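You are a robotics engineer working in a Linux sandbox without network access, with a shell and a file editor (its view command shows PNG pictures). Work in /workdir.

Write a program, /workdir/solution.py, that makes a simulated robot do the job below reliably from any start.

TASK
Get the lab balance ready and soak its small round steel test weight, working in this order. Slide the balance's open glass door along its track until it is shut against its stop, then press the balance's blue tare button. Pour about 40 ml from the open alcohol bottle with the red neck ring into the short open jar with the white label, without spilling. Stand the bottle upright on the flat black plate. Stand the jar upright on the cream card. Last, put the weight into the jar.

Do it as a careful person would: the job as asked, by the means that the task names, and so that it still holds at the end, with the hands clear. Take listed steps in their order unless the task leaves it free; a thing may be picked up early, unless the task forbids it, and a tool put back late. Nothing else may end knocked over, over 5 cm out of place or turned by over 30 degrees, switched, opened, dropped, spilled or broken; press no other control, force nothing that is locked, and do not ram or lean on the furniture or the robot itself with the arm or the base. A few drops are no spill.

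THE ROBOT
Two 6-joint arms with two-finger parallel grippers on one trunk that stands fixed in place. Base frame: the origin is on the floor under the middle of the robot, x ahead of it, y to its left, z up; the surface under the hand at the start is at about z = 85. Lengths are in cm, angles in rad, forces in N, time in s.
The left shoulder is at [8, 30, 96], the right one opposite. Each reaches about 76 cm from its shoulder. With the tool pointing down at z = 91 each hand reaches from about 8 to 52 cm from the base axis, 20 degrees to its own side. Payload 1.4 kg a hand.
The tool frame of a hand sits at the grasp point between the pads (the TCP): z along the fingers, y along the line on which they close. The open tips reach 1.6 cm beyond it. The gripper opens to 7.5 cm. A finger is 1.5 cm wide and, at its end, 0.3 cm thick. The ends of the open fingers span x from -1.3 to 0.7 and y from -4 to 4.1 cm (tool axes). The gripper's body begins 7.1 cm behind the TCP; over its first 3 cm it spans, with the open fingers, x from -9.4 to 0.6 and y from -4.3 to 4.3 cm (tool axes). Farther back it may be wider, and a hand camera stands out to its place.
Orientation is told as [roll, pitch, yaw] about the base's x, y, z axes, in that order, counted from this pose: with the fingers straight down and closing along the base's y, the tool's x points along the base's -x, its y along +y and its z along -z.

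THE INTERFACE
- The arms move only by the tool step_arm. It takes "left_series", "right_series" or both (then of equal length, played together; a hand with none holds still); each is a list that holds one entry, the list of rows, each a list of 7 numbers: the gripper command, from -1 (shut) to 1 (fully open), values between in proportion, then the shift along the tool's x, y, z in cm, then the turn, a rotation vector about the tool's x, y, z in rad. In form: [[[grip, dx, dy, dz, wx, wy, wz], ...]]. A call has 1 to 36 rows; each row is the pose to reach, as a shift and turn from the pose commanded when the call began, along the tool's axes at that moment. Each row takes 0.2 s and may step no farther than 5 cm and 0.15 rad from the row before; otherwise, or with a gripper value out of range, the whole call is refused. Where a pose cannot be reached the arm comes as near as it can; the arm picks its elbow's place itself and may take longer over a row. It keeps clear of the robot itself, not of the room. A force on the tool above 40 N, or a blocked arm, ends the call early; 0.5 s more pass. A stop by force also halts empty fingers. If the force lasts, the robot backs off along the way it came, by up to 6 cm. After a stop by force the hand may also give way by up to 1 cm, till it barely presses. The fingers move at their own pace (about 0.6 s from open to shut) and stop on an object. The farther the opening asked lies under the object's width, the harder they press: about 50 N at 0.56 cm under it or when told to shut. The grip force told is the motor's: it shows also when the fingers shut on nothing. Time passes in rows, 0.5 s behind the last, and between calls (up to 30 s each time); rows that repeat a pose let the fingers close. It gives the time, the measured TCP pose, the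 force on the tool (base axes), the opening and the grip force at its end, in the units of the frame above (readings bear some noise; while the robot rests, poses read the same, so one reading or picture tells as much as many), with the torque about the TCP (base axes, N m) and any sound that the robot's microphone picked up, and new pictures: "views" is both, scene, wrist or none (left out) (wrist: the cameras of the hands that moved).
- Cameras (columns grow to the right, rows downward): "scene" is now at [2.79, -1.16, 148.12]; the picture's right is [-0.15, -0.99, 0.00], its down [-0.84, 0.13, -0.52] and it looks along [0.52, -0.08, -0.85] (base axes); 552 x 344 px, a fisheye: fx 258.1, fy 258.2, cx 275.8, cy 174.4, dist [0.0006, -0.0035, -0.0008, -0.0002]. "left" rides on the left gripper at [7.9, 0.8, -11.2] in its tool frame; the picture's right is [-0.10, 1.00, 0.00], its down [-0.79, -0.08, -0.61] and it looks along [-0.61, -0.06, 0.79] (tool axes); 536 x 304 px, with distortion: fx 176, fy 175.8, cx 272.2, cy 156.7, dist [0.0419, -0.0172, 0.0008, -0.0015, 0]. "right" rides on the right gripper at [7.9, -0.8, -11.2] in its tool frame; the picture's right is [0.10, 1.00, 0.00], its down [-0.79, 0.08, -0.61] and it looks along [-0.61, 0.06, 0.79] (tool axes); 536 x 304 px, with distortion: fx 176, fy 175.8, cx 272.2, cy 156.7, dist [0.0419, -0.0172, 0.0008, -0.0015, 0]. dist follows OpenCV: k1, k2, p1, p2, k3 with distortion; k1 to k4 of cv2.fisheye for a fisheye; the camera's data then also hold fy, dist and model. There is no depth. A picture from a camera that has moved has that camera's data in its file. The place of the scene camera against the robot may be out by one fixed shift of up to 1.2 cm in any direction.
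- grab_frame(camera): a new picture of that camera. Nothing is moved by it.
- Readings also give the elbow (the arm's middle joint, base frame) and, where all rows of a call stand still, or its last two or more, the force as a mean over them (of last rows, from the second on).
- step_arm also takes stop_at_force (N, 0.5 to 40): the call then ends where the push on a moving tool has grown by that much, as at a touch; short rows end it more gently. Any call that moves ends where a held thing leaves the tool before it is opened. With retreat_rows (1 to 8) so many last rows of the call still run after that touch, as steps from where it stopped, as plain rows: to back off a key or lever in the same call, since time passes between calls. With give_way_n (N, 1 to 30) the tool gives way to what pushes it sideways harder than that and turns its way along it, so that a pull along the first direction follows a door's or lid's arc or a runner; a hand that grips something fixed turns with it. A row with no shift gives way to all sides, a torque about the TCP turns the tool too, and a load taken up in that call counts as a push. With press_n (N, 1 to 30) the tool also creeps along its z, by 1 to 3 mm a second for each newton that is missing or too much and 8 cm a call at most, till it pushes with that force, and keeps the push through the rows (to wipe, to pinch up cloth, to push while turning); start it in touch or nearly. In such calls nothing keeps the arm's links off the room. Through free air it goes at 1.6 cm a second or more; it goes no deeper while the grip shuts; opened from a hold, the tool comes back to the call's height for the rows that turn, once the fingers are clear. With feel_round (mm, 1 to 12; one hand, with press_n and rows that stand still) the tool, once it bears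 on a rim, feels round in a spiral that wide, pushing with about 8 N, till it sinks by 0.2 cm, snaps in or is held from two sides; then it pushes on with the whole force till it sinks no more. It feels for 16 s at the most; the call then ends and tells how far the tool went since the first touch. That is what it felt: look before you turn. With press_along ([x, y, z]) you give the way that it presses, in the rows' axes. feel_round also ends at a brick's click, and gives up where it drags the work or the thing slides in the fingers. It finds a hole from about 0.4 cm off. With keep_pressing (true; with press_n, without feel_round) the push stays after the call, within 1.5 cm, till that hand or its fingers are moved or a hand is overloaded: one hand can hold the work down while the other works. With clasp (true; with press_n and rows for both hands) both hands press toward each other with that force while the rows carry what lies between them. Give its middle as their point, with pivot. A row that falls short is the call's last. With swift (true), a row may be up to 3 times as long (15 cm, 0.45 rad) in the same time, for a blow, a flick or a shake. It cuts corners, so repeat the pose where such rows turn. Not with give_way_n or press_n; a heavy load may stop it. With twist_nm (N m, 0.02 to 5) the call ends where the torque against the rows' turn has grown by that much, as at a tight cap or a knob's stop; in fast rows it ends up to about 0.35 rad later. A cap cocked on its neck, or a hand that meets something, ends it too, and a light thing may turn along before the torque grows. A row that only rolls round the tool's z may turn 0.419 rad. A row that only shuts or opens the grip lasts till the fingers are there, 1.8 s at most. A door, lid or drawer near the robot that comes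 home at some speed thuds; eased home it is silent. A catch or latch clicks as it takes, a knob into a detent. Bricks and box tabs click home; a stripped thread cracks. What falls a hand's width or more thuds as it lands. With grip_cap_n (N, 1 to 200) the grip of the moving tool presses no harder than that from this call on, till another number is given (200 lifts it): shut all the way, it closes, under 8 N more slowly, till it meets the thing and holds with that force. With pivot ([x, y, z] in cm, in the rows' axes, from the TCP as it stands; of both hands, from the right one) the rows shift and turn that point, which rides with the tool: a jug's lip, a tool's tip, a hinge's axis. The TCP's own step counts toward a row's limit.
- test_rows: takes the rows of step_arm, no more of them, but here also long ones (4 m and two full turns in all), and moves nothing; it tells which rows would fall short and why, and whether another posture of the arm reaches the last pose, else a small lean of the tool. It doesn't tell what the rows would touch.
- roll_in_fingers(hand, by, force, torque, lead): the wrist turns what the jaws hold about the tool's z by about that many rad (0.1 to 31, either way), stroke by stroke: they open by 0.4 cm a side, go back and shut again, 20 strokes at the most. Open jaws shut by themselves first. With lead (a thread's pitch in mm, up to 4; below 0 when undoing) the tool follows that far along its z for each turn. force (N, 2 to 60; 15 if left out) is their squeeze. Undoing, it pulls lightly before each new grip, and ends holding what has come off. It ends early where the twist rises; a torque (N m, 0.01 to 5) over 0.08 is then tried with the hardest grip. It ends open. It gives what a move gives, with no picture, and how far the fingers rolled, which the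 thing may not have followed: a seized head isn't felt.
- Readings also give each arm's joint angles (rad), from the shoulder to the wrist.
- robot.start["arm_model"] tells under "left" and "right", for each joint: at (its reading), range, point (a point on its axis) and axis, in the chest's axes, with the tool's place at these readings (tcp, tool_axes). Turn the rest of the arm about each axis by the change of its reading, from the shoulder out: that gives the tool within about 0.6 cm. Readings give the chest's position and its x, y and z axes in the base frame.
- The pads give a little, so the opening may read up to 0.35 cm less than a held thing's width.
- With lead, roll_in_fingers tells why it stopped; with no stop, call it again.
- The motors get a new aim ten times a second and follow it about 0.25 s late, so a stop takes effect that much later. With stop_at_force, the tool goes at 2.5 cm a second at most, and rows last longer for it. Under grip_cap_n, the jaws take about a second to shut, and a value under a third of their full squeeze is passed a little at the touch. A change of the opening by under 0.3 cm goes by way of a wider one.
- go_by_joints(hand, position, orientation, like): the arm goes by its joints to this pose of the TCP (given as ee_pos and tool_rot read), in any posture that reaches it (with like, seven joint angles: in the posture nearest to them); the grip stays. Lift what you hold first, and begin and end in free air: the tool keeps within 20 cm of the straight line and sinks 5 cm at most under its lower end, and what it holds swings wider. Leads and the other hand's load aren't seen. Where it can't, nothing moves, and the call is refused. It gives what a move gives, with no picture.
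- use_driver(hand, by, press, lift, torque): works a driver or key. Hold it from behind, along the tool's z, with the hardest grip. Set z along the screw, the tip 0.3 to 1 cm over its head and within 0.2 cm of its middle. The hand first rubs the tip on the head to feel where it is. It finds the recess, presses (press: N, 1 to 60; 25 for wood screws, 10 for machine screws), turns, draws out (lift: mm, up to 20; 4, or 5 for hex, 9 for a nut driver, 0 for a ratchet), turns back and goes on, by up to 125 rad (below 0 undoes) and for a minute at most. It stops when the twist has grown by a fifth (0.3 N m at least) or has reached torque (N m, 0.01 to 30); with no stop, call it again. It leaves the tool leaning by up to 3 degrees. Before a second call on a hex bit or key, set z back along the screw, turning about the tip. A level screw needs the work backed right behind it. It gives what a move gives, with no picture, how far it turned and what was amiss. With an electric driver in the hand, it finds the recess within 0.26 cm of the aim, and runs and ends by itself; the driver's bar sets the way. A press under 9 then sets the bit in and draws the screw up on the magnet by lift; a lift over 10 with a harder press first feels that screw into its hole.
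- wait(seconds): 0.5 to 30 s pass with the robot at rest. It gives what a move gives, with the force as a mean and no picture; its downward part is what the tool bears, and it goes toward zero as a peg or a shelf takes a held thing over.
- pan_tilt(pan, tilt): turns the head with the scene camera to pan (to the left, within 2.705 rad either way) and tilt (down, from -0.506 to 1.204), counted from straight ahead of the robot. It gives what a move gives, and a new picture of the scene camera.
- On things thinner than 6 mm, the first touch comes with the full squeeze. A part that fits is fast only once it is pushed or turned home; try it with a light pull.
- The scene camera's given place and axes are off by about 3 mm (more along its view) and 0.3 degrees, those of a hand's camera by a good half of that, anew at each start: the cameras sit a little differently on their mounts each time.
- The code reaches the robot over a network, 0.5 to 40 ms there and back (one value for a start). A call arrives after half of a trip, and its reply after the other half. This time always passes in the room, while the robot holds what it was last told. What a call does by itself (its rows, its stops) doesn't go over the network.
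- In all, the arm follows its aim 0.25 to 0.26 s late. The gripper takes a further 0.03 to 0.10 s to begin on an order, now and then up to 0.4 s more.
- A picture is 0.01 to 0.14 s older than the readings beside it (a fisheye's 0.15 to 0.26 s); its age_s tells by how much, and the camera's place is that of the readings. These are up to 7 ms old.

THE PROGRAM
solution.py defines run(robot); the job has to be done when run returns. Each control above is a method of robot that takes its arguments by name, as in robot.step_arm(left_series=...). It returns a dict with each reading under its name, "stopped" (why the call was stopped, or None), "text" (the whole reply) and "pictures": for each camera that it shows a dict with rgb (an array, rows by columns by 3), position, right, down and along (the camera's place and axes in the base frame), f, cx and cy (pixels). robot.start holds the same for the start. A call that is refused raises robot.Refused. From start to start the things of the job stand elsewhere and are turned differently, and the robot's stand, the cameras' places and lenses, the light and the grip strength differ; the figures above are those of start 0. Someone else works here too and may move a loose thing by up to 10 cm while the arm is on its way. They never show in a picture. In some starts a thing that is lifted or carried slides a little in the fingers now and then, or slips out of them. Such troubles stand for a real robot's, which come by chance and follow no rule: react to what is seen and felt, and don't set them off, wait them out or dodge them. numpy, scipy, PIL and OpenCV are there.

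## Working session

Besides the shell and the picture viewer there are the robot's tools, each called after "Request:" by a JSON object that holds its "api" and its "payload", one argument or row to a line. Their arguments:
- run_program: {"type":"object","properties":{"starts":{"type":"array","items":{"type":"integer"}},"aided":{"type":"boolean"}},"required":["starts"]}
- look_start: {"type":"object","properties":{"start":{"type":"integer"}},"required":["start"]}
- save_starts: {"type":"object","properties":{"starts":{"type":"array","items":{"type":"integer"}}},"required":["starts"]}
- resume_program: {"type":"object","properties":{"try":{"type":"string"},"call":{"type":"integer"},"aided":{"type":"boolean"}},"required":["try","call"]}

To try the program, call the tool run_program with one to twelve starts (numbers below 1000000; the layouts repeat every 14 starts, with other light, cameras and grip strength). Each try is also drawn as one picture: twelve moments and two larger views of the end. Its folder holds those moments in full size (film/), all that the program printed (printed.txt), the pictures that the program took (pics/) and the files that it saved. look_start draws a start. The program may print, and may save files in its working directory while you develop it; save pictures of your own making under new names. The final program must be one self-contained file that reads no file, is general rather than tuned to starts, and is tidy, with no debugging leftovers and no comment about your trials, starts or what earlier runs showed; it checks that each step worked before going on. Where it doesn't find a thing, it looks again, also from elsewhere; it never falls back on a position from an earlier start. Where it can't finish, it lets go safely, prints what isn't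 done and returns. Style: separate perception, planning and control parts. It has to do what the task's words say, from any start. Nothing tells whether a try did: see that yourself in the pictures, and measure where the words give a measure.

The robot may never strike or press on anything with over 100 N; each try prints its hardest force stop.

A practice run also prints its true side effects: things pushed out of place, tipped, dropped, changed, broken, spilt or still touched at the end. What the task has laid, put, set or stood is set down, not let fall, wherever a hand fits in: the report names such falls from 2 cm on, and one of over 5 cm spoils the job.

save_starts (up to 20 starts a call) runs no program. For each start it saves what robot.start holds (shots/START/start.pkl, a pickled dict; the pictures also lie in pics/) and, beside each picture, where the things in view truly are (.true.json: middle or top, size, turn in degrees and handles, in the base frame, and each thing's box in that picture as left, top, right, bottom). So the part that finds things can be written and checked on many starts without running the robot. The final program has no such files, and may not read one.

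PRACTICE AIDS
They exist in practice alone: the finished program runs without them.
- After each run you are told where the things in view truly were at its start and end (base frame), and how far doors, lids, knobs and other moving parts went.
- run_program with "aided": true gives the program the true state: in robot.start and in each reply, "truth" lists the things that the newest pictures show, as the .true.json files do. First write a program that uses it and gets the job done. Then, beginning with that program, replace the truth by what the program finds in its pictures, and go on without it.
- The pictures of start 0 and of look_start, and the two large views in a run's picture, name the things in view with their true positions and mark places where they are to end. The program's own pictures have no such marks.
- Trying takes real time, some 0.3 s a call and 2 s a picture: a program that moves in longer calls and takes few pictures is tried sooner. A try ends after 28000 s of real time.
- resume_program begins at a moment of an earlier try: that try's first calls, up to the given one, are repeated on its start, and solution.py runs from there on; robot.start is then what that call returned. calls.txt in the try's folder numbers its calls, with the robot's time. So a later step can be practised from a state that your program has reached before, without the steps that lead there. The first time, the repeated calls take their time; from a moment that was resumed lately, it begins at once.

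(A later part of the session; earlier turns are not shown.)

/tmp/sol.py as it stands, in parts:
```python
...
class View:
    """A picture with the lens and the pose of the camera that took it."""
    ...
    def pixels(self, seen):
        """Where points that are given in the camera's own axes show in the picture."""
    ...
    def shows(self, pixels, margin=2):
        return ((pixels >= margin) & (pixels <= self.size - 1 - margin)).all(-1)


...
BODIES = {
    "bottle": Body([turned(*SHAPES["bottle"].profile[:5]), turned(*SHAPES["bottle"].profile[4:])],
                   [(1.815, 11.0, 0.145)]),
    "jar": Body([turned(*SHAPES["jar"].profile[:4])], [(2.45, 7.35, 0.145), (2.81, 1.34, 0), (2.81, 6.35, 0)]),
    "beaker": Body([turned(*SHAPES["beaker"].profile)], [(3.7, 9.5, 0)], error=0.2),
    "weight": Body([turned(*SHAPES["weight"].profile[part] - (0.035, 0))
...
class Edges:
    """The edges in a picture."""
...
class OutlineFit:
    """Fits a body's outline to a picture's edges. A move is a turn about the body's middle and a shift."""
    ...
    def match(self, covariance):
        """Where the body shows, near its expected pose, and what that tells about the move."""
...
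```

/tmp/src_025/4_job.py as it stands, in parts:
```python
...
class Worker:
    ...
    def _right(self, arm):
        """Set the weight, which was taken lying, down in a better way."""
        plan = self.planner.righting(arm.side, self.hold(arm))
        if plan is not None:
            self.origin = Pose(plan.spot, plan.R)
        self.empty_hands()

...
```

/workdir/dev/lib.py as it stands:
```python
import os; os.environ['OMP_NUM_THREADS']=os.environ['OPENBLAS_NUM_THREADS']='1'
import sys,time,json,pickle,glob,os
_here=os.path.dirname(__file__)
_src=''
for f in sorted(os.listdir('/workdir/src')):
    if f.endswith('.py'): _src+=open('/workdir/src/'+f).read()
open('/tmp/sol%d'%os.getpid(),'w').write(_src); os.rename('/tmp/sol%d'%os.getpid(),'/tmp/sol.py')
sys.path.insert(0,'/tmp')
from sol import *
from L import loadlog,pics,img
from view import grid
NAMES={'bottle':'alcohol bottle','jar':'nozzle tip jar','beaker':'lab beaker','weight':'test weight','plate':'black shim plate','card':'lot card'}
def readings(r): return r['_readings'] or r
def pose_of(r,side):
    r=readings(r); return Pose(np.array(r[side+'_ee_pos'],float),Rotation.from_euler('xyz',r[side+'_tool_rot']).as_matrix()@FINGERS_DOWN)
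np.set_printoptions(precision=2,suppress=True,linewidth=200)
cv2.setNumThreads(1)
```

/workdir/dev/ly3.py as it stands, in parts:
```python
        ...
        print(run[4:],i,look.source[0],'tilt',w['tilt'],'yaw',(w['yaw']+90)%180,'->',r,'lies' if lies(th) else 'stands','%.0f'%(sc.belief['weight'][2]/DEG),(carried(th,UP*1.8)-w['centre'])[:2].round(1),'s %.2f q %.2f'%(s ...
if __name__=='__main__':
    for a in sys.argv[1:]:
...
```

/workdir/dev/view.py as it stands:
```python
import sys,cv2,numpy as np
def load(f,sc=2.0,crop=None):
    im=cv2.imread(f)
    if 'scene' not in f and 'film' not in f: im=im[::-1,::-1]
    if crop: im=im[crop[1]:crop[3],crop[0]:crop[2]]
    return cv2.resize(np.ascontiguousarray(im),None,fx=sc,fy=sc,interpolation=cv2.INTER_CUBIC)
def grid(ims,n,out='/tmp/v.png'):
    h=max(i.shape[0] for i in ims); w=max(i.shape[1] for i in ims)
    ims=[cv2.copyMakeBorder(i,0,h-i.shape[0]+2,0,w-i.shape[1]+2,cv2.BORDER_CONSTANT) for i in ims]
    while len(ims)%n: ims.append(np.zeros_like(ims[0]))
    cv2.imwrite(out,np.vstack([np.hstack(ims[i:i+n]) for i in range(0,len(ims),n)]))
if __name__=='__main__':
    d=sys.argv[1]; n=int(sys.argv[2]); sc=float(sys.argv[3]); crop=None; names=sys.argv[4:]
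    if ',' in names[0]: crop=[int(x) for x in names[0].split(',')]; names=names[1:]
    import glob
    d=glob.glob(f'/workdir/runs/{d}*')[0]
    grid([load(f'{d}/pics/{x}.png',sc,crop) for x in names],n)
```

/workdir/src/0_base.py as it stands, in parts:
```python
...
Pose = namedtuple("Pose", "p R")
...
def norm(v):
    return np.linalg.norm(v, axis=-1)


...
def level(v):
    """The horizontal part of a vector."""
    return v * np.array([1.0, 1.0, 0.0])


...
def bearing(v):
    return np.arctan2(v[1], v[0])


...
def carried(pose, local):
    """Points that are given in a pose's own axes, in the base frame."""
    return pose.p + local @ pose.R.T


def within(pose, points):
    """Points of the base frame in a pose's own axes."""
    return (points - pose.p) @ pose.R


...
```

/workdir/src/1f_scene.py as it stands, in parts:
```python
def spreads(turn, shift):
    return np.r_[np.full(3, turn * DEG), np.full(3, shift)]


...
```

Request:
{"api": "run_program", "payload": {
  "starts": [123,124,126,127,128,129,130,131,132,133,134,135]
}}

```text
start 123: the program ran to its end; ended at 427 s after 264 calls; force stops 0; side effects: none; picture: runs/032_start123/film.png
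truly, at the start (base frame, cm): lab balance side door middle [75.1, 5.9, 104.2], slid to 10.8 (shut 0.0, open 10.8); alcohol bottle middle [66.1, -10.3, 91.4], turned 131.0 degrees; nozzle tip jar middle [51.0, 25.3, 89.4], turned 151.0 degrees; black shim plate middle [49.0, -12.5, 85.1], turned -36.0 degrees; lot card middle [52.2, 9.5, 85.0], turned 175.0 degrees; test weight middle [50.8, 46.0, 86.8], turned 51.0 degrees; nozzle tip middle [55.0, -32.0, 86.5], turned -90.0 degrees; nozzle tip middle [55.0, -35.0, 86.5], turned -90.0 degrees; nozzle tip middle [55.0, -38.0, 86.5], turned -90.0 degrees; nozzle tip middle [55.0, -41.0, 86.5], turned -90.0 degrees; lab beaker middle [61.0, -20.0, 89.7], turned -90.0 degrees; sponge middle [66.0, -36.0, 86.6]; lid middle [80.0, -20.0, 85.8], turned -90.0 degrees; degreaser spray bottle middle [82.0, -42.0, 96.2], turned 110.0 degrees
truly, at the end (base frame, cm): lab balance side door middle [69.7, 15.2, 104.2], slid to 0.0 (shut 0.0, open 10.8); lab balance tare button middle [67.4, 27.6, 91.1], slid to -0.0 (shut 0.0, open 0.2); alcohol bottle middle [49.1, -12.8, 91.7], turned 120.0 degrees; nozzle tip jar middle [52.1, 9.1, 89.4], turned 132.0 degrees; black shim plate middle [49.0, -12.5, 85.1], turned -36.0 degrees; lot card middle [52.2, 9.5, 85.0], turned 175.0 degrees; test weight middle [51.7, 9.3, 87.2], turned 8.0 degrees; nozzle tip middle [55.0, -41.0, 86.5], turned -90.0 degrees; nozzle tip middle [55.0, -38.0, 86.5], turned -90.0 degrees; nozzle tip middle [55.0, -35.0, 86.5], turned -90.0 degrees; nozzle tip middle [55.0, -32.0, 86.5], turned -90.0 degrees
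truly, parts that move: lab balance side door slides from 0 (shut) to 108 (open) mm: 108 at the start, -0 to 108 on the way, 0 at the end; lab balance tare button slides from 0 (shut) to 2 (open) mm: -0 at the start, -0 to 2 on the way, -0 at the end; printer power switch turns from 0 (shut) to 90 (open) degrees: 90 at the start, 90 to 90 on the way, 90 at the end; white print button slides from 0 (shut) to 4 (open) mm: -0 at the start, -0 to -0 on the way, -0 at the end; curing box drawer slides from 0 (shut) to 160 (open) mm: 0 at the start, 0 to 0 on the way, 0 at the end; curing time dial turns from 0 (shut) to 180 (open) degrees: 0 at the start, 0 to 0 on the way, 0 at the end

start 124: the program ran to its end; ended at 455 s after 281 calls; force stops 0; side effects: none; picture: runs/032_start124/film.png
truly, at the start (base frame, cm): lab balance side door middle [80.1, -9.1, 104.2], slid to 10.8 (shut 0.0, open 10.8); lab balance tare button middle [72.4, 12.6, 91.1], slid to -0.0 (shut 0.0, open 0.2); alcohol bottle middle [71.2, -21.9, 91.4], turned 10.0 degrees; nozzle tip jar middle [55.4, 14.3, 89.4], turned -89.0 degrees; black shim plate middle [57.9, -22.6, 85.1], turned 172.0 degrees; lot card middle [58.4, -2.8, 85.0], turned -107.0 degrees; test weight middle [61.5, 26.0, 86.8], turned 177.0 degrees; lab beaker middle [66.0, -35.0, 89.7], turned -90.0 degrees; nozzle tip middle [60.0, -50.0, 86.5], turned -90.0 degrees; nozzle tip middle [60.0, -53.0, 86.5], turned -90.0 degrees; nozzle tip middle [60.0, -56.0, 86.5], turned -90.0 degrees; pre-inked stamp middle [60.0, 60.0, 88.7], turned -90.0 degrees; sponge middle [71.0, -51.0, 86.6]; curing box cord middle [80.8, 34.4, 85.8]
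truly, at the end (base frame, cm): lab balance side door middle [74.7, 0.2, 104.2], slid to 0.0 (shut 0.0, open 10.8); lab balance tare button middle [72.4, 12.6, 91.1], slid to -0.0 (shut 0.0, open 0.2); alcohol bottle middle [58.3, -22.6, 91.7], turned 19.0 degrees; nozzle tip jar middle [58.3, -2.8, 89.4], turned -104.0 degrees; black shim plate middle [57.9, -22.6, 85.1], turned 172.0 degrees; lot card middle [58.4, -2.8, 85.0], turned -107.0 degrees; test weight middle [58.8, -2.5, 86.6], turned 150.0 degrees; nozzle tip middle [60.0, -50.0, 86.5], turned -90.0 degrees
truly, parts that move: lab balance side door slides from 0 (shut) to 108 (open) mm: 108 at the start, -0 to 108 on the way, 0 at the end; lab balance tare button slides from 0 (shut) to 2 (open) mm: -0 at the start, -0 to 2 on the way, -0 at the end; printer power switch turns from 0 (shut) to 90 (open) degrees: 90 at the start, 90 to 90 on the way, 90 at the end; white print button slides from 0 (shut) to 4 (open) mm: -0 at the start, -0 to -0 on the way, -0 at the end; purple start button slides from 0 (shut) to 4 (open) mm: -0 at the start, -0 to -0 on the way, -0 at the end; curing box drawer slides from 0 (shut) to 160 (open) mm: 0 at the start, 0 to 0 on the way, 0 at the end; curing time dial turns from 0 (shut) to 180 (open) degrees: 0 at the start, 0 to 0 on the way, 0 at the end

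start 126: the program ran to its end; ended at 443 s after 276 calls; force stops 0; side effects: none; picture: runs/032_start126/film.png
truly, at the start (base frame, cm): lab balance side door middle [70.1, 0.9, 104.2], slid to 10.8 (shut 0.0, open 10.8); alcohol bottle middle [55.9, -15.9, 91.4], turned 14.0 degrees; nozzle tip jar middle [49.6, 17.3, 89.4], turned -38.0 degrees; black shim plate middle [48.3, -8.5, 85.1], turned -114.0 degrees; lot card middle [45.3, 6.9, 85.0], turned -70.0 degrees; test weight middle [43.1, 34.9, 86.8], turned 108.0 degrees; lab beaker middle [56.0, -25.0, 89.7], turned -90.0 degrees; nozzle tip middle [50.0, -46.0, 86.5], turned -90.0 degrees; curing box cord middle [70.8, 44.4, 85.8]; lid middle [75.0, -25.0, 85.8], turned -90.0 degrees; curing box plug middle [75.8, 40.0, 90.2], turned -90.0 degrees; balance pan middle [73.6, 15.2, 94.3], turned -150.0 degrees; lab balance middle [72.3, 17.5, 100.5], turned -150.0 degrees; degreaser spray bottle middle [77.0, -47.0, 96.2], turned 110.0 degrees; pre-inked stamp middle [50.0, 70.0, 88.7], turned -90.0 degrees; white print button middle [79.0, -11.5, 96.6], slid to -0.0 (shut 0.0, open 0.4)
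truly, at the end (base frame, cm): lab balance side door middle [64.7, 10.2, 104.2], slid to 0.0 (shut 0.0, open 10.8); lab balance tare button middle [62.4, 22.6, 91.1], slid to -0.0 (shut 0.0, open 0.2); alcohol bottle middle [48.6, -8.9, 91.7], turned 31.0 degrees; nozzle tip jar middle [45.4, 6.8, 89.4], turned -52.0 degrees; black shim plate middle [48.3, -8.5, 85.1], turned -114.0 degrees; lot card middle [45.3, 6.9, 85.0], turned -70.0 degrees; test weight middle [45.3, 6.5, 87.2], turned 69.0 degrees; nozzle tip middle [50.0, -46.0, 86.5], turned -90.0 degrees; nozzle tip middle [50.0, -43.0, 86.5], turned -90.0 degrees; nozzle tip middle [50.0, -40.0, 86.5], turned -90.0 degrees; nozzle tip middle [50.0, -37.0, 86.5], turned -90.0 degrees; pre-inked stamp middle [50.0, 70.0, 88.7], turned -90.0 degrees
truly, parts that move: lab balance side door slides from 0 (shut) to 108 (open) mm: 108 at the start, -0 to 108 on the way, 0 at the end; white print button slides from 0 (shut) to 4 (open) mm: -0 at the start, -0 to -0 on the way, -0 at the end; printer power switch turns from 0 (shut) to 90 (open) degrees: 90 at the start, 90 to 90 on the way, 90 at the end; lab balance tare button slides from 0 (shut) to 2 (open) mm: -0 at the start, -0 to 2 on the way, -0 at the end; purple start button slides from 0 (shut) to 4 (open) mm: -0 at the start, -0 to -0 on the way, -0 at the end; curing box drawer slides from 0 (shut) to 160 (open) mm: 0 at the start, 0 to 0 on the way, 0 at the end

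start 127: the program ran to its end; ended at 431 s after 267 calls; force stops 0; side effects: none; picture: runs/032_start127/film.png
truly, at the start (base frame, cm): lab balance side door middle [75.1, -4.1, 104.2], slid to 10.8 (shut 0.0, open 10.8); alcohol bottle middle [66.4, -15.8, 91.4], turned 99.0 degrees; nozzle tip jar middle [58.0, 14.0, 89.4], turned -90.0 degrees; black shim plate middle [51.9, -16.8, 85.1], turned -112.0 degrees; lot card middle [48.7, 9.3, 85.0], turned -80.0 degrees; test weight middle [50.7, 29.8, 86.8], turned -45.0 degrees; lab beaker middle [61.0, -30.0, 89.7], turned -90.0 degrees; nozzle tip middle [55.0, -48.0, 86.5], turned -90.0 degrees; nozzle tip middle [55.0, -51.0, 86.5], turned -90.0 degrees; sponge middle [66.0, -46.0, 86.6]; curing box cord middle [75.8, 39.4, 85.8]; pre-inked stamp middle [55.0, 65.0, 88.7], turned -90.0 degrees; lid middle [80.0, -30.0, 85.8], turned -90.0 degrees; curing box plug middle [80.8, 35.0, 90.2], turned -90.0 degrees; balance pan middle [78.6, 10.2, 94.3], turned -150.0 degrees
truly, at the end (base frame, cm): lab balance side door middle [69.7, 5.2, 104.2], slid to 0.0 (shut 0.0, open 10.8); lab balance tare button middle [67.4, 17.6, 91.1], slid to -0.0 (shut 0.0, open 0.2); alcohol bottle middle [52.2, -16.8, 91.7], turned 101.0 degrees; nozzle tip jar middle [48.6, 9.3, 89.4], turned -88.0 degrees; black shim plate middle [51.9, -16.8, 85.1], turned -112.0 degrees; lot card middle [48.7, 9.3, 85.0], turned -80.0 degrees; test weight middle [48.5, 9.4, 87.2], turned -70.0 degrees; nozzle tip middle [55.0, -51.0, 86.5], turned -90.0 degrees; nozzle tip middle [55.0, -48.0, 86.5], turned -90.0 degrees; nozzle tip middle [55.0, -45.0, 86.5], turned -90.0 degrees; nozzle tip middle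 [55.0, -42.0, 86.5], turned -90.0 degrees; pre-inked stamp middle [55.0, 65.0, 88.7], turned -90.0 degrees
truly, parts that move: lab balance side door slides from 0 (shut) to 108 (open) mm: 108 at the start, -0 to 108 on the way, 0 at the end; white print button slides from 0 (shut) to 4 (open) mm: -0 at the start, -0 to -0 on the way, -0 at the end; printer power switch turns from 0 (shut) to 90 (open) degrees: 90 at the start, 90 to 90 on the way, 90 at the end; lab balance tare button slides from 0 (shut) to 2 (open) mm: -0 at the start, -0 to 2 on the way, -0 at the end; purple start button slides from 0 (shut) to 4 (open) mm: -0 at the start, -0 to -0 on the way, -0 at the end; curing box drawer slides from 0 (shut) to 160 (open) mm: 0 at the start, 0 to 0 on the way, 0 at the end

start 128: the program ran to its end; ended at 479 s after 283 calls; force stops 0; side effects: none; picture: runs/032_start128/film.png
truly, at the start (base frame, cm): lab balance side door middle [75.1, -9.1, 104.2], slid to 10.8 (shut 0.0, open 10.8); lab balance tare button middle [67.4, 12.6, 91.1], slid to -0.0 (shut 0.0, open 0.2); alcohol bottle middle [66.1, -24.0, 91.4], turned -95.0 degrees; nozzle tip jar middle [51.5, 14.0, 89.4], turned -101.0 degrees; black shim plate middle [56.1, -25.7, 85.1], turned -171.0 degrees; lot card middle [50.4, -4.1, 85.0], turned 5.0 degrees; test weight middle [53.5, 26.1, 86.8], turned -176.0 degrees; lab beaker middle [61.0, -35.0, 89.7], turned -90.0 degrees; nozzle tip middle [55.0, -50.0, 86.5], turned -90.0 degrees; nozzle tip middle [55.0, -53.0, 86.5], turned -90.0 degrees; nozzle tip middle [55.0, -56.0, 86.5], turned -90.0 degrees; pre-inked stamp middle [55.0, 60.0, 88.7], turned -90.0 degrees; sponge middle [66.0, -51.0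, 86.6]; curing box cord middle [75.8, 34.4, 85.8]; curing box plug middle [80.8, 30.0, 90.2], turned -90.0 degrees; lid middle [80.0, -35.0, 85.8], turned -90.0 degrees
truly, at the end (base frame, cm): lab balance side door middle [69.7, 0.2, 104.2], slid to 0.0 (shut 0.0, open 10.8); lab balance tare button middle [67.4, 12.6, 91.1], slid to -0.0 (shut 0.0, open 0.2); alcohol bottle middle [56.7, -25.7, 91.7], turned -71.0 degrees; nozzle tip jar middle [50.0, -4.0, 89.4], turned -109.0 degrees; black shim plate middle [56.1, -25.7, 85.1], turned -171.0 degrees; lot card middle [50.4, -4.1, 85.0], turned 5.0 degrees; test weight middle [50.2, -3.8, 87.2], turned 151.0 degrees; nozzle tip middle [55.0, -50.0, 86.5], turned -90.0 degrees; nozzle tip middle [55.0, -53.0, 86.5], turned -90.0 degrees; nozzle tip middle [55.0, -47.0, 86.5], turned -90.0 degrees; pre-inked stamp middle [55.0, 60.0, 88.7], turned -90.0 degrees
truly, parts that move: lab balance side door slides from 0 (shut) to 108 (open) mm: 108 at the start, -0 to 108 on the way, 0 at the end; lab balance tare button slides from 0 (shut) to 2 (open) mm: -0 at the start, -0 to 2 on the way, -0 at the end; white print button slides from 0 (shut) to 4 (open) mm: -0 at the start, -0 to -0 on the way, -0 at the end; printer power switch turns from 0 (shut) to 90 (open) degrees: 90 at the start, 90 to 90 on the way, 90 at the end; purple start button slides from 0 (shut) to 4 (open) mm: -0 at the start, -0 to -0 on the way, -0 at the end; curing box drawer slides from 0 (shut) to 160 (open) mm: 0 at the start, 0 to 0 on the way, 0 at the end; curing time dial turns from 0 (shut) to 180 (open) degrees: 0 at the start, 0 to 0 on the way, 0 at the end

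start 129: the program ran to its end; ended at 435 s after 271 calls; force stops 0; side effects: none; picture: runs/032_start129/film.png
truly, at the start (base frame, cm): lab balance side door middle [70.1, 0.9, 104.2], slid to 10.8 (shut 0.0, open 10.8); alcohol bottle middle [48.9, -6.6, 91.4], turned 63.0 degrees; nozzle tip jar middle [45.5, 17.4, 89.4], turned -99.0 degrees; black shim plate middle [45.4, -20.8, 85.1], turned -138.0 degrees; lot card middle [45.1, 5.7, 85.0], turned 50.0 degrees; test weight middle [43.7, 37.2, 86.8], turned -104.0 degrees; lab beaker middle [56.0, -25.0, 89.7], turned -90.0 degrees; nozzle tip middle [50.0, -46.0, 86.5], turned -90.0 degrees; sponge middle [61.0, -41.0, 86.6]; curing box cord middle [70.8, 44.4, 85.8]; lid middle [75.0, -25.0, 85.8], turned -90.0 degrees; curing box plug middle [75.8, 40.0, 90.2], turned -90.0 degrees; balance pan middle [73.6, 15.2, 94.3], turned -150.0 degrees; lab balance middle [72.3, 17.5, 100.5], turned -150.0 degrees; degreaser spray bottle middle [77.0, -47.0, 96.2], turned 110.0 degrees; pre-inked stamp middle [50.0, 70.0, 88.7], turned -90.0 degrees
truly, at the end (base frame, cm): lab balance side door middle [64.7, 10.2, 104.2], slid to 0.0 (shut 0.0, open 10.8); lab balance tare button middle [62.4, 22.6, 91.1], slid to -0.0 (shut 0.0, open 0.2); alcohol bottle middle [45.4, -21.0, 91.7], turned 52.0 degrees; nozzle tip jar middle [45.0, 5.8, 89.4], turned -112.0 degrees; black shim plate middle [45.4, -20.8, 85.1], turned -138.0 degrees; lot card middle [45.1, 5.7, 85.0], turned 50.0 degrees; test weight middle [45.0, 5.9, 87.2], turned -148.0 degrees; nozzle tip middle [50.0, -46.0, 86.5], turned -90.0 degrees; nozzle tip middle [50.0, -43.0, 86.5], turned -90.0 degrees;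 nozzle tip middle [50.0, -40.0, 86.5], turned -90.0 degrees; nozzle tip middle [50.0, -37.0, 86.5], turned -90.0 degrees; pre-inked stamp middle [50.0, 70.0, 88.7], turned -90.0 degrees
truly, parts that move: lab balance side door slides from 0 (shut) to 108 (open) mm: 108 at the start, -0 to 108 on the way, 0 at the end; white print button slides from 0 (shut) to 4 (open) mm: -0 at the start, -0 to -0 on the way, -0 at the end; printer power switch turns from 0 (shut) to 90 (open) degrees: 90 at the start, 90 to 90 on the way, 90 at the end; lab balance tare button slides from 0 (shut) to 2 (open) mm: -0 at the start, -0 to 2 on the way, -0 at the end; purple start button slides from 0 (shut) to 4 (open) mm: -0 at the start, -0 to -0 on the way, -0 at the end; curing box drawer slides from 0 (shut) to 160 (open) mm: 0 at the start, 0 to 0 on the way, 0 at the end; degreaser spray bottle trigger turns from 0 (shut) to 20 (open) degrees: -0 at the start, -0 to -0 on the way, -0 at the end

start 130: the program ran to its end; ended at 401 s after 243 calls; force stops 0; side effects: none; picture: runs/032_start130/film.png
truly, at the start (base frame, cm): lab balance side door middle [75.1, 5.9, 104.2], slid to 10.8 (shut 0.0, open 10.8); alcohol bottle middle [63.8, -10.8, 91.4], turned -30.0 degrees; nozzle tip jar middle [50.5, 32.3, 89.4], turned -52.0 degrees; black shim plate middle [56.5, -4.2, 85.1], turned -155.0 degrees; lot card middle [50.4, 7.2, 85.0], turned 175.0 degrees; nozzle tip middle [55.0, -32.0, 86.5], turned -90.0 degrees; nozzle tip middle [55.0, -35.0, 86.5], turned -90.0 degrees; nozzle tip middle [55.0, -38.0, 86.5], turned -90.0 degrees; lab beaker middle [61.0, -20.0, 89.7], turned -90.0 degrees; sponge middle [66.0, -36.0, 86.6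]; lid middle [80.0, -20.0, 85.8], turned -90.0 degrees; degreaser spray bottle middle [82.0, -42.0, 96.2], turned 110.0 degrees
truly, at the end (base frame, cm): lab balance side door middle [69.7, 15.2, 104.2], slid to 0.0 (shut 0.0, open 10.8); lab balance tare button middle [67.4, 27.6, 91.1], slid to -0.0 (shut 0.0, open 0.2); alcohol bottle middle [56.9, -4.7, 91.7], turned -29.0 degrees; nozzle tip jar middle [50.2, 7.3, 89.4], turned -82.0 degrees; black shim plate middle [56.5, -4.2, 85.1], turned -155.0 degrees; lot card middle [50.4, 7.2, 85.0], turned 175.0 degrees; test weight middle [50.2, 7.3, 87.2], turned -131.0 degrees; nozzle tip middle [55.0, -41.0, 86.5], turned -90.0 degrees; nozzle tip middle [55.0, -38.0, 86.5], turned -90.0 degrees; nozzle tip middle [55.0, -35.0, 86.5], turned -90.0 degrees
truly, parts that move: lab balance side door slides from 0 (shut) to 108 (open) mm: 108 at the start, -0 to 108 on the way, 0 at the end; lab balance tare button slides from 0 (shut) to 2 (open) mm: -0 at the start, -0 to 2 on the way, -0 at the end; white print button slides from 0 (shut) to 4 (open) mm: -0 at the start, -0 to -0 on the way, -0 at the end; printer power switch turns from 0 (shut) to 90 (open) degrees: 90 at the start, 90 to 90 on the way, 90 at the end; curing box drawer slides from 0 (shut) to 160 (open) mm: 0 at the start, 0 to 0 on the way, 0 at the end; purple start button slides from 0 (shut) to 4 (open) mm: -0 at the start, -0 to -0 on the way, -0 at the end

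start 131: the program ran to its end; ended at 381 s after 224 calls; force stops 0; side effects: none; picture: runs/032_start131/film.png
truly, at the start (base frame, cm): lab balance side door middle [75.1, -4.1, 104.2], slid to 10.8 (shut 0.0, open 10.8); lab balance tare button middle [67.4, 17.6, 91.1], slid to -0.0 (shut 0.0, open 0.2); alcohol bottle middle [66.3, -16.6, 91.4], turned 157.0 degrees; nozzle tip jar middle [53.7, 11.8, 89.4], turned 158.0 degrees; black shim plate middle [56.2, -20.2, 85.1], turned 154.0 degrees; lot card middle [55.0, 2.0, 85.0], turned -90.0 degrees; test weight middle [49.4, 26.0, 86.8], turned 64.0 degrees; lab beaker middle [61.0, -30.0, 89.7], turned -90.0 degrees; nozzle tip middle [55.0, -48.0, 86.5], turned -90.0 degrees; nozzle tip middle [55.0, -51.0, 86.5], turned -90.0 degrees; sponge middle [66.0, -46.0, 86.6]; curing box cord middle [75.8, 39.4, 85.8]; pre-inked stamp middle [55.0, 65.0, 88.7], turned -90.0 degrees; lid middle [80.0, -30.0, 85.8], turned -90.0 degrees; curing box plug middle [80.8, 35.0, 90.2], turned -90.0 degrees; balance pan middle [78.6, 10.2, 94.3], turned -150.0 degrees
truly, at the end (base frame, cm): lab balance side door middle [69.7, 5.2, 104.2], slid to 0.0 (shut 0.0, open 10.8); lab balance tare button middle [67.4, 17.6, 91.1], slid to -0.0 (shut 0.0, open 0.2); alcohol bottle middle [56.5, -20.2, 91.7], turned 163.0 degrees; nozzle tip jar middle [54.9, 2.1, 89.4], turned 152.0 degrees; black shim plate middle [56.2, -20.2, 85.1], turned 154.0 degrees; lot card middle [55.0, 2.0, 85.0], turned -90.0 degrees; test weight middle [54.7, 2.3, 87.2], turned 40.0 degrees; nozzle tip middle [55.0, -51.0, 86.5], turned -90.0 degrees; nozzle tip middle [55.0, -48.0, 86.5], turned -90.0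 degrees; nozzle tip middle [55.0, -45.0, 86.5], turned -90.0 degrees; nozzle tip middle [55.0, -42.0, 86.5], turned -90.0 degrees; pre-inked stamp middle [55.0, 65.0, 88.7], turned -90.0 degrees
truly, parts that move: lab balance side door slides from 0 (shut) to 108 (open) mm: 108 at the start, -0 to 108 on the way, 0 at the end; lab balance tare button slides from 0 (shut) to 2 (open) mm: -0 at the start, -0 to 2 on the way, -0 at the end; printer power switch turns from 0 (shut) to 90 (open) degrees: 90 at the start, 90 to 90 on the way, 90 at the end; white print button slides from 0 (shut) to 4 (open) mm: -0 at the start, -0 to -0 on the way, -0 at the end; purple start button slides from 0 (shut) to 4 (open) mm: -0 at the start, -0 to -0 on the way, -0 at the end; curing box drawer slides from 0 (shut) to 160 (open) mm: 0 at the start, 0 to 0 on the way, 0 at the end

start 132: the program ran to its end; ended at 405 s after 249 calls; force stops 0; side effects: none; picture: runs/032_start132/film.png
truly, at the start (base frame, cm): lab balance side door middle [75.1, -4.1, 104.2], slid to 10.8 (shut 0.0, open 10.8); lab balance tare button middle [67.4, 17.6, 91.1], slid to -0.0 (shut 0.0, open 0.2); alcohol bottle middle [60.1, -12.3, 91.4], turned -18.0 degrees; nozzle tip jar middle [53.1, 12.0, 89.4], turned 67.0 degrees; black shim plate middle [56.8, -17.3, 85.1], turned 157.0 degrees; lot card middle [49.4, 1.6, 85.0], turned 78.0 degrees; test weight middle [55.4, 29.5, 86.8], turned -42.0 degrees; lab beaker middle [61.0, -30.0, 89.7], turned -90.0 degrees; nozzle tip middle [55.0, -48.0, 86.5], turned -90.0 degrees; nozzle tip middle [55.0, -51.0, 86.5], turned -90.0 degrees; sponge middle [66.0, -46.0, 86.6]; curing box cord middle [75.8,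 39.4, 85.8]; pre-inked stamp middle [55.0, 65.0, 88.7], turned -90.0 degrees; lid middle [80.0, -30.0, 85.8], turned -90.0 degrees; curing box plug middle [80.8, 35.0, 90.2], turned -90.0 degrees; balance pan middle [78.6, 10.2, 94.3], turned -150.0 degrees
truly, at the end (base frame, cm): lab balance side door middle [69.7, 5.2, 104.2], slid to 0.0 (shut 0.0, open 10.8); lab balance tare button middle [67.4, 17.6, 91.1], slid to -0.0 (shut 0.0, open 0.2); alcohol bottle middle [57.1, -17.4, 91.7], turned -24.0 degrees; nozzle tip jar middle [49.5, 1.6, 89.4], turned 53.0 degrees; black shim plate middle [56.8, -17.3, 85.1], turned 157.0 degrees; lot card middle [49.5, 1.6, 85.0], turned 78.0 degrees; test weight middle [48.9, 1.8, 87.2], turned -75.0 degrees; nozzle tip middle [55.0, -51.0, 86.5], turned -90.0 degrees; nozzle tip middle [55.0, -48.0, 86.5], turned -90.0 degrees; nozzle tip middle [55.0, -45.0, 86.5], turned -90.0 degrees; nozzle tip middle [55.0, -42.0, 86.5], turned -90.0 degrees; pre-inked stamp middle [55.0, 65.0, 88.7], turned -90.0 degrees
truly, parts that move: lab balance side door slides from 0 (shut) to 108 (open) mm: 108 at the start, -0 to 108 on the way, 0 at the end; lab balance tare button slides from 0 (shut) to 2 (open) mm: -0 at the start, -0 to 2 on the way, -0 at the end; printer power switch turns from 0 (shut) to 90 (open) degrees: 90 at the start, 90 to 90 on the way, 90 at the end; white print button slides from 0 (shut) to 4 (open) mm: -0 at the start, -0 to -0 on the way, -0 at the end; purple start button slides from 0 (shut) to 4 (open) mm: -0 at the start, -0 to -0 on the way, -0 at the end; curing box drawer slides from 0 (shut) to 160 (open) mm: 0 at the start, 0 to 0 on the way, 0 at the end; curing time dial turns from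 0 (shut) to 180 (open) degrees: 0 at the start, 0 to 0 on the way, 0 at the end

start 133: the program ran to its end; ended at 423 s after 246 calls; force stops 0; side effects: none; picture: runs/032_start133/film.png
truly, at the start (base frame, cm): lab balance side door middle [75.1, -14.1, 104.2], slid to 10.8 (shut 0.0, open 10.8); lab balance tare button middle [67.4, 7.6, 91.1], slid to -0.0 (shut 0.0, open 0.2); alcohol bottle middle [59.5, -27.9, 91.4], turned 87.0 degrees; nozzle tip jar middle [48.1, 3.0, 89.4], turned -170.0 degrees; black shim plate middle [50.1, -29.6, 85.1], turned 47.0 degrees; lot card middle [51.3, -14.5, 85.0], turned -106.0 degrees; test weight middle [51.2, 16.9, 86.8], turned 105.0 degrees; lab beaker middle [61.0, -40.0, 89.7], turned -90.0 degrees; nozzle tip middle [55.0, -52.0, 86.5], turned -90.0 degrees; nozzle tip middle [55.0, -55.0, 86.5], turned -90.0 degrees; pre-inked stamp middle [55.0, 55.0, 88.7], turned -90.0 degrees; nozzle tip middle [55.0, -58.0, 86.5], turned -90.0 degrees; nozzle tip middle [55.0, -61.0, 86.5], turned -90.0 degrees; curing box cord middle [75.8, 29.4, 85.8]; sponge middle [66.0, -56.0, 86.6]; curing box plug middle [80.8, 25.0, 90.2], turned -90.0 degrees
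truly, at the end (base frame, cm): lab balance side door middle [69.7, -4.8, 104.2], slid to 0.0 (shut 0.0, open 10.8); alcohol bottle middle [50.2, -29.7, 91.7], turned 85.0 degrees; nozzle tip jar middle [52.1, -15.3, 89.4], turned 179.0 degrees; black shim plate middle [50.1, -29.6, 85.1], turned 47.0 degrees; lot card middle [51.4, -14.6, 85.0], turned -106.0 degrees; test weight middle [51.9, -15.0, 87.2], turned 72.0 degrees; pre-inked stamp middle [55.0, 55.0, 88.7], turned -90.0 degrees; nozzle tip middle [55.0, -52.0, 86.5], turned -90.0 degrees
truly, parts that move: lab balance side door slides from 0 (shut) to 108 (open) mm: 108 at the start, -0 to 108 on the way, 0 at the end; lab balance tare button slides from 0 (shut) to 2 (open) mm: -0 at the start, -0 to 2 on the way, -0 at the end; printer power switch turns from 0 (shut) to 90 (open) degrees: 90 at the start, 90 to 90 on the way, 90 at the end; white print button slides from 0 (shut) to 4 (open) mm: -0 at the start, -0 to -0 on the way, -0 at the end; purple start button slides from 0 (shut) to 4 (open) mm: -0 at the start, -0 to -0 on the way, -0 at the end; curing box drawer slides from 0 (shut) to 160 (open) mm: 0 at the start, 0 to 0 on the way, 0 at the end

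start 134: the program ran to its end; ended at 438 s after 274 calls; force stops 0; side effects: none; picture: runs/032_start134/film.png
truly, at the start (base frame, cm): lab balance side door middle [75.1, 0.9, 104.2], slid to 10.8 (shut 0.0, open 10.8); alcohol bottle middle [65.8, -11.1, 91.4], turned -122.0 degrees; nozzle tip jar middle [53.9, 18.6, 89.4], turned -47.0 degrees; black shim plate middle [50.7, -13.8, 85.1], turned -32.0 degrees; lot card middle [50.1, 7.3, 85.0], turned -157.0 degrees; lab beaker middle [61.0, -25.0, 89.7], turned -90.0 degrees; nozzle tip middle [55.0, -46.0, 86.5], turned -90.0 degrees; sponge middle [66.0, -41.0, 86.6]; curing box cord middle [75.8, 44.4, 85.8]; lid middle [80.0, -25.0, 85.8], turned -90.0 degrees; curing box plug middle [80.8, 40.0, 90.2], turned -90.0 degrees; balance pan middle [78.6, 15.2, 94.3], turned -150.0 degrees; pre-inked stamp middle [55.0, 70.0, 88.7], turned -90.0 degrees; lab balance middle [77.3, 17.5, 100.5], turned -150.0 degrees
truly, at the end (base frame, cm): lab balance side door middle [69.7, 10.2, 104.2], slid to 0.0 (shut 0.0, open 10.8); lab balance tare button middle [67.4, 22.6, 91.1], slid to -0.0 (shut 0.0, open 0.2); alcohol bottle middle [50.7, -14.0, 91.7], turned -130.0 degrees; nozzle tip jar middle [50.4, 7.3, 89.4], turned -61.0 degrees; black shim plate middle [50.7, -13.8, 85.1], turned -32.0 degrees; lot card middle [50.1, 7.3, 85.0], turned -157.0 degrees; test weight middle [49.8, 7.3, 87.2], turned -105.0 degrees; nozzle tip middle [55.0, -46.0, 86.5], turned -90.0 degrees; nozzle tip middle [55.0, -43.0, 86.5], turned -90.0 degrees; nozzle tip middle [55.0, -40.0, 86.5], turned -90.0 degrees; nozzle tip middle [55.0, -37.0, 86.5], turned -90.0 degrees; pre-inked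 stamp middle [55.0, 70.0, 88.7], turned -90.0 degrees
truly, parts that move: lab balance side door slides from 0 (shut) to 108 (open) mm: 108 at the start, -0 to 108 on the way, 0 at the end; white print button slides from 0 (shut) to 4 (open) mm: -0 at the start, -0 to -0 on the way, -0 at the end; printer power switch turns from 0 (shut) to 90 (open) degrees: 90 at the start, 90 to 90 on the way, 90 at the end; lab balance tare button slides from 0 (shut) to 2 (open) mm: -0 at the start, -0 to 2 on the way, -0 at the end; purple start button slides from 0 (shut) to 4 (open) mm: -0 at the start, -0 to -0 on the way, -0 at the end; curing box drawer slides from 0 (shut) to 160 (open) mm: 0 at the start, 0 to 0 on the way, 0 at the end

start 135: the program ran to its end; ended at 397 s after 241 calls; force stops 0; side effects: none; picture: runs/032_start135/film.png
truly, at the start (base frame, cm): lab balance side door middle [70.1, 0.9, 104.2], slid to 10.8 (shut 0.0, open 10.8); alcohol bottle middle [60.2, -9.1, 91.4], turned -13.0 degrees; nozzle tip jar middle [50.3, 20.7, 89.4], turned 7.0 degrees; black shim plate middle [58.7, -3.0, 85.1], turned -155.0 degrees; lot card middle [45.7, 9.3, 85.0], turned -4.0 degrees; test weight middle [50.8, 32.0, 86.8], turned -88.0 degrees; nozzle tip middle [50.0, -43.0, 86.5], turned -90.0 degrees; lab beaker middle [56.0, -25.0, 89.7], turned -90.0 degrees; nozzle tip middle [50.0, -46.0, 86.5], turned -90.0 degrees; sponge middle [61.0, -41.0, 86.6]; curing box cord middle [70.8, 44.4, 85.8]; lid middle [75.0, -25.0, 85.8], turned -90.0 degrees; curing box plug middle [75.8, 40.0, 90.2], turned -90.0 degrees; balance pan middle [73.6, 15.2, 94.3], turned -150.0 degrees; lab balance middle [72.3, 17.5, 100.5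], turned -150.0 degrees; degreaser spray bottle middle [77.0, -47.0, 96.2], turned 110.0 degrees
truly, at the end (base frame, cm): lab balance side door middle [64.7, 10.2, 104.2], slid to 0.0 (shut 0.0, open 10.8); lab balance tare button middle [62.4, 22.6, 91.1], slid to -0.0 (shut 0.0, open 0.2); alcohol bottle middle [59.1, -3.3, 91.7], turned -10.0 degrees; nozzle tip jar middle [45.8, 9.2, 89.4], turned -8.0 degrees; black shim plate middle [58.7, -3.0, 85.1], turned -155.0 degrees; lot card middle [45.7, 9.3, 85.0], turned -4.0 degrees; test weight middle [45.7, 8.8, 87.2], turned -119.0 degrees; nozzle tip middle [50.0, -46.0, 86.5], turned -90.0 degrees; nozzle tip middle [50.0, -43.0, 86.5], turned -90.0 degrees; nozzle tip middle [50.0, -40.0, 86.5], turned -90.0 degrees; nozzle tip middle [50.0, -37.0, 86.5], turned -90.0 degrees; pre-inked stamp middle [50.0, 70.0, 88.7], turned -90.0 degrees
truly, parts that move: lab balance side door slides from 0 (shut) to 108 (open) mm: 108 at the start, -0 to 108 on the way, 0 at the end; white print button slides from 0 (shut) to 4 (open) mm: -0 at the start, -0 to -0 on the way, -0 at the end; printer power switch turns from 0 (shut) to 90 (open) degrees: 90 at the start, 90 to 90 on the way, 90 at the end; lab balance tare button slides from 0 (shut) to 2 (open) mm: -0 at the start, -0 to 2 on the way, -0 at the end; purple start button slides from 0 (shut) to 4 (open) mm: -0 at the start, -0 to -0 on the way, -0 at the end; curing box drawer slides from 0 (shut) to 160 (open) mm: 0 at the start, 0 to 0 on the way, 0 at the end
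```

```bash
cd /workdir; cmp solution.py runs/032_start123/solution.py && echo same; for d in runs/032_*; do echo $d $(wc -c < $d/printed.txt) $(ls $d/pics | wc -l) pan_tilts=$(grep -c pan_tilt $d/calls.txt); done; head -12 runs/032_start128/calls.txt | cut -c1-220; ls runs/032_start128/pics | head -6; cat dev/lv.py
```

```text
same
runs/032_start123 0 212 pan_tilts=2
runs/032_start124 0 218 pan_tilts=2
runs/032_start126 0 220 pan_tilts=2
runs/032_start127 0 208 pan_tilts=4
runs/032_start128 0 224 pan_tilts=3
runs/032_start129 0 218 pan_tilts=2
runs/032_start130 0 192 pan_tilts=3
runs/032_start131 0 178 pan_tilts=2
runs/032_start132 0 204 pan_tilts=2
runs/032_start133 0 198 pan_tilts=2
runs/032_start134 0 226 pan_tilts=2
runs/032_start135 0 198 pan_tilts=2
1 2.6 s step_arm
2 5.7 s step_arm
3 8.3 s step_arm
4 11.3 s step_arm
5 12.4 s pan_tilt
6 13.6 s pan_tilt
7 24.4 s step_arm
8 24.4 s grab_frame
9 27.1 s step_arm
10 27.1 s grab_frame
11 29.6 s step_arm
12 32.5 s step_arm
000_left.json
000_left.png
000_right.json
000_right.png
000_scene.json
000_scene.png
# lv.py RUN... : unwrapped bottle before/after and jar after
from rp import *
def unwrap(view,cam,pose,r,top,label=''):
    e=within(pose,cam.p); a0=bearing(e); half=np.arccos(r/norm(level(e)))*.95
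    A,Z=np.meshgrid(a0+np.linspace(-half,half,130),np.arange(top,-.01,-.03))
    px=view.pixels(within(cam,carried(pose,np.stack([r*np.cos(A),r*np.sin(A),Z],-1))))
    im=cv2.remap(np.float32(view.rgb[...,::-1]),np.float32(px),None,cv2.INTER_CUBIC)
    im=np.uint8(np.clip(128+3.0*(im-cv2.GaussianBlur(im,(0,0),40)),0,255))
    for z in range(int(top)+1):
        y=int((top-z)/.03); cv2.line(im,(0,y),(8,y),(0,255,255),1); cv2.putText(im,str(z),(9,y+4),0,.35,(0,255,255),1)
    cv2.putText(im,label,(25,12),0,.45,(0,255,0),1); return im
rows=[[],[],[]]
for run in sys.argv[1:]:
    L=load(run)
    def pick(name,start,key,last):
        c=[i for i,(t,r,a) in enumerate(L) if 'est' in r and t.startswith(start) and key in t and 'scene' not in r['pictures'] and r['est']['seen'].get(name) and not r['est']['held'] and norm(r['est']['camera'][0]-r['est']['things'][name][0])<24]
        i=c[last]; r=L[i][1]; v=View(list(r['pictures'].values())[0]); return v,Pose(*r['est']['camera']),Pose(*r['est']['things'][name])
    rows[0].append(unwrap(*pick('bottle','pour','_grip',0),3.0,9,run[9:]+' before'))
    rows[1].append(unwrap(*pick('bottle','stand','confirm',0),3.0,9,'after'))
    rows[2].append(unwrap(*pick('jar','stand','_grip',0),2.7,9,'jar'))
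cv2.imwrite('/tmp/v.png',np.vstack([np.hstack(r) for r in rows]))
```

View /workdir/runs/032_start133/film.png

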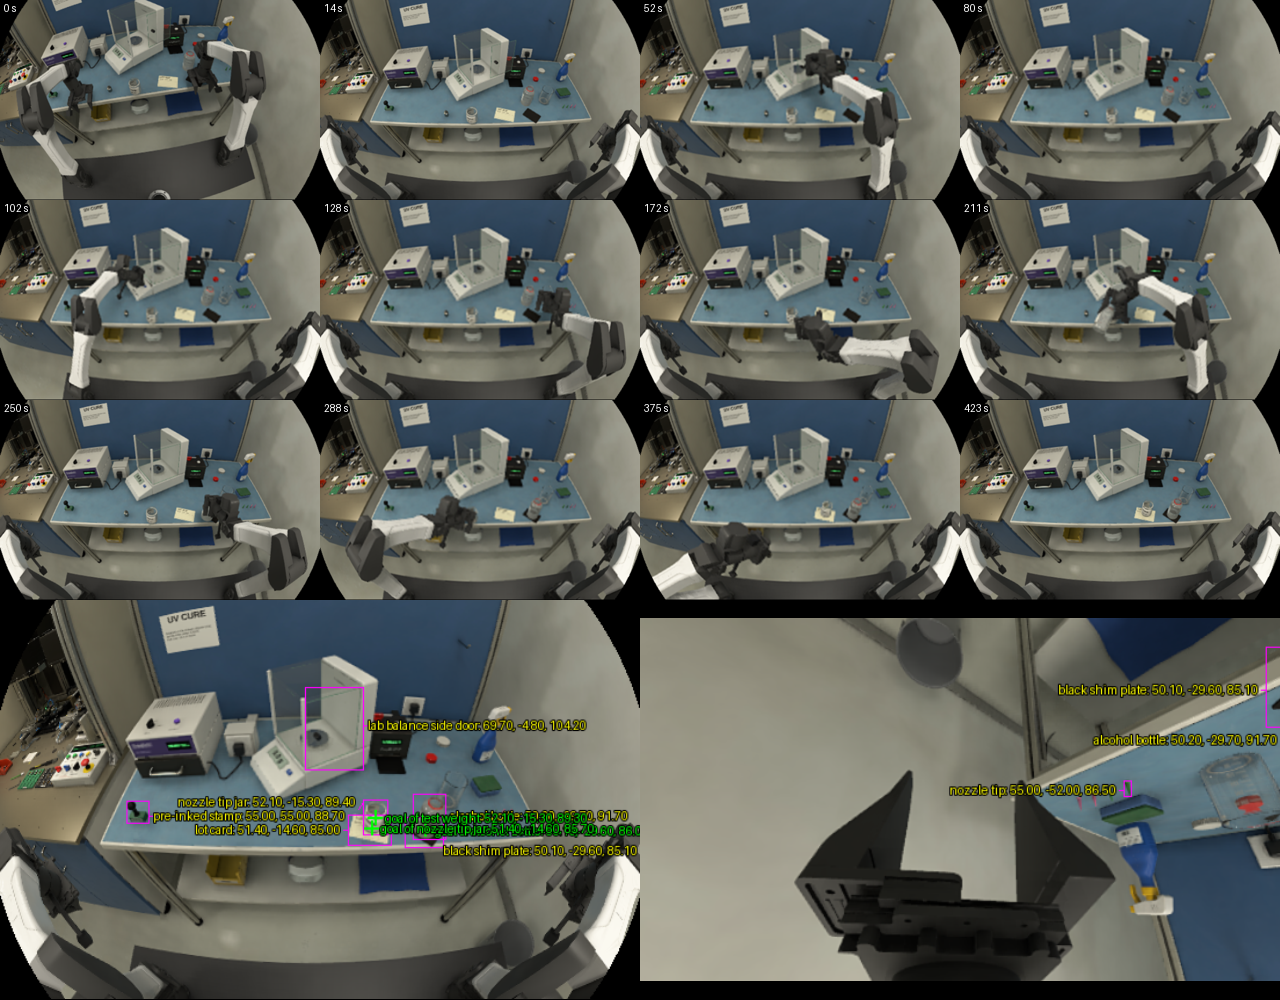

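```bash
cd /workdir/dev; export MALLOC_TRIM_THRESHOLD_=1000000000 MALLOC_MMAP_THRESHOLD_=1000000000; cat ../runs/032_start128/pics/0{10,11}_*.json | cut -c1-600; ls ../runs/032_start128/ ../runs/032_start128/pics | sed -n '1,30p' | tr '\n' ' '
cat > lv2.py <<'E'
# lv2.py : liquid levels from the pics of clean runs.  args: PREFIX start:bx,by:ex,ey ...
from lib import *
def unwrap(view,cam,pose,r,top,label=''):
    e=within(pose,cam.p); a0=bearing(e); half=np.arccos(r/norm(level(e)))*.95
    A,Z=np.meshgrid(a0+np.linspace(-half,half,130),np.arange(top,-.01,-.025))
    px=view.pixels(within(cam,carried(pose,np.stack([r*np.cos(A),r*np.sin(A),Z],-1))))
    im=cv2.remap(np.float32(view.rgb[...,::-1]),np.float32(px),None,cv2.INTER_CUBIC)
    im=np.uint8(np.clip(128+3.0*(im-cv2.GaussianBlur(im,(0,0),40)),0,255))
    for z in range(int(top)+1):
        y=int((top-z)/.025); cv2.line(im,(0,y),(8,y),(0,255,255),1); cv2.putText(im,str(z),(9,y+4),0,.35,(0,255,255),1)
    cv2.putText(im,label,(25,12),0,.45,(0,255,0),1); return im
def views(d):
    for f in sorted(glob.glob(d+'/pics/*_left.png')+glob.glob(d+'/pics/*_right.png')):
        p=json.load(open(f[:-3]+'json')); p['rgb']=cv2.imread(f)[...,::-1]; yield int(os.path.basename(f)[:3]),View(p)
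def best(vs,name,foot):
    out=[]
    for i,v in vs:
        if not 15<norm(v.pose.p-foot)<25 or not v.shows(v.pixels(within(v.pose,foot+np.array([[0,0,0],[0,0,12.]]))),10).all(): continue
        m=OutlineFit(Edges(v),v.pose,BODIES[name],Pose(foot,np.eye(3)),lambda p:np.zeros(len(p),bool)).match(np.diag(spreads(2.5,1.0)**2))
        if m.pose.R[2,2]>.99: out.append((m.quality,i,v,m.pose))
    return max(out,key=lambda o:o[0])
if __name__=='__main__':
    rows=[[],[]]
    for a in sys.argv[2:]:
        s,b,e=a.split(':'); b,e=[np.array(x.split(','),float) for x in (b,e)]
        vs=list(views(f'/workdir/runs/{sys.argv[1]}_start{s}')); n=len(vs)
        for row,part,foot in ((rows[0],vs[n//8:n*2//5],np.r_[b,85]),(rows[1],vs[n*3//5:],np.r_[e,85.3])):
            q,i,v,pose=best(part,'bottle',foot); print(s,i,'%.2f'%q,end=' | '); row.append(unwrap(v,v.pose,pose,3.0,9,f'{s} #{i}'))
    cv2.imwrite('/tmp/v.png',np.vstack([np.hstack(r) for r in rows]))
E
python3 lv2.py 032 123:66.1,-10.3:49.1,-12.8 124:71.2,-21.9:58.3,-22.6 126:55.9,-15.9:48.6,-8.9 127:66.4,-15.8:52.2,-16.8 128:66.1,-24:56.7,-25.7 129:48.9,-6.6:45.4,-21 130:63.8,-10.8:56.9,-4.7 131:66.3,-16.6:56.5,-20.2 132:60.1,-12.3:57.1,-17.4 133:59.5,-27.9:50.2,-29.7 134:65.8,-11.1:50.7,-14 135:60.2,-9.1:59.1,-3.3
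```

```text
{"position": [22.03, -22.53, 108.12], "right": [-0.529, 0.8473, -0.048], "down": [0.3164, 0.2495, 0.9153], "along": [0.7874, 0.469, -0.4], "f": 176.0, "cx": 272.2, "cy": 156.7, "fy": 175.8, "dist": [0.0419, -0.0172, 0.0008, -0.0015, 0], "model": "radial", "age_s": 0.11}
../runs/032_start128/: calls.txt film film.png pics printed.txt solution.py  ../runs/032_start128/pics: 000_left.json 000_left.png 000_right.json 000_right.png 000_scene.json 000_scene.png 007_scene.json 007_scene.png 008_scene.json 008_scene.png 011_right.json 011_right.png 013_right.json 013_right.png 018_right.json 018_right.png 021_right.json 021_right.png 023_right.json 023_right.png 029_right.json 123 77 0.82 | 123 197 0.68 | 124 102 0.80 | 124 213 0.77 | 126 110 0.65 | 126 223 0.74 | 127 89 0.81 | 127 205 0.75 | 128 88 0.77 | 128 196 0.74 | 129 90 0.80 | 129 208 0.78 | 130 80 0.70 | 130 173 0.74 | 131 81 0.60 | 131 162 0.75 | 132 98 0.77 | 132 198 0.73 | 133 83 0.77 | 133 184 0.75 | 134 90 0.77 | 134 224 0.72 | 135 82 0.73 | 135 196 0.76 | cat: '../runs/032_start128/pics/010_*.json': No such file or directory
```

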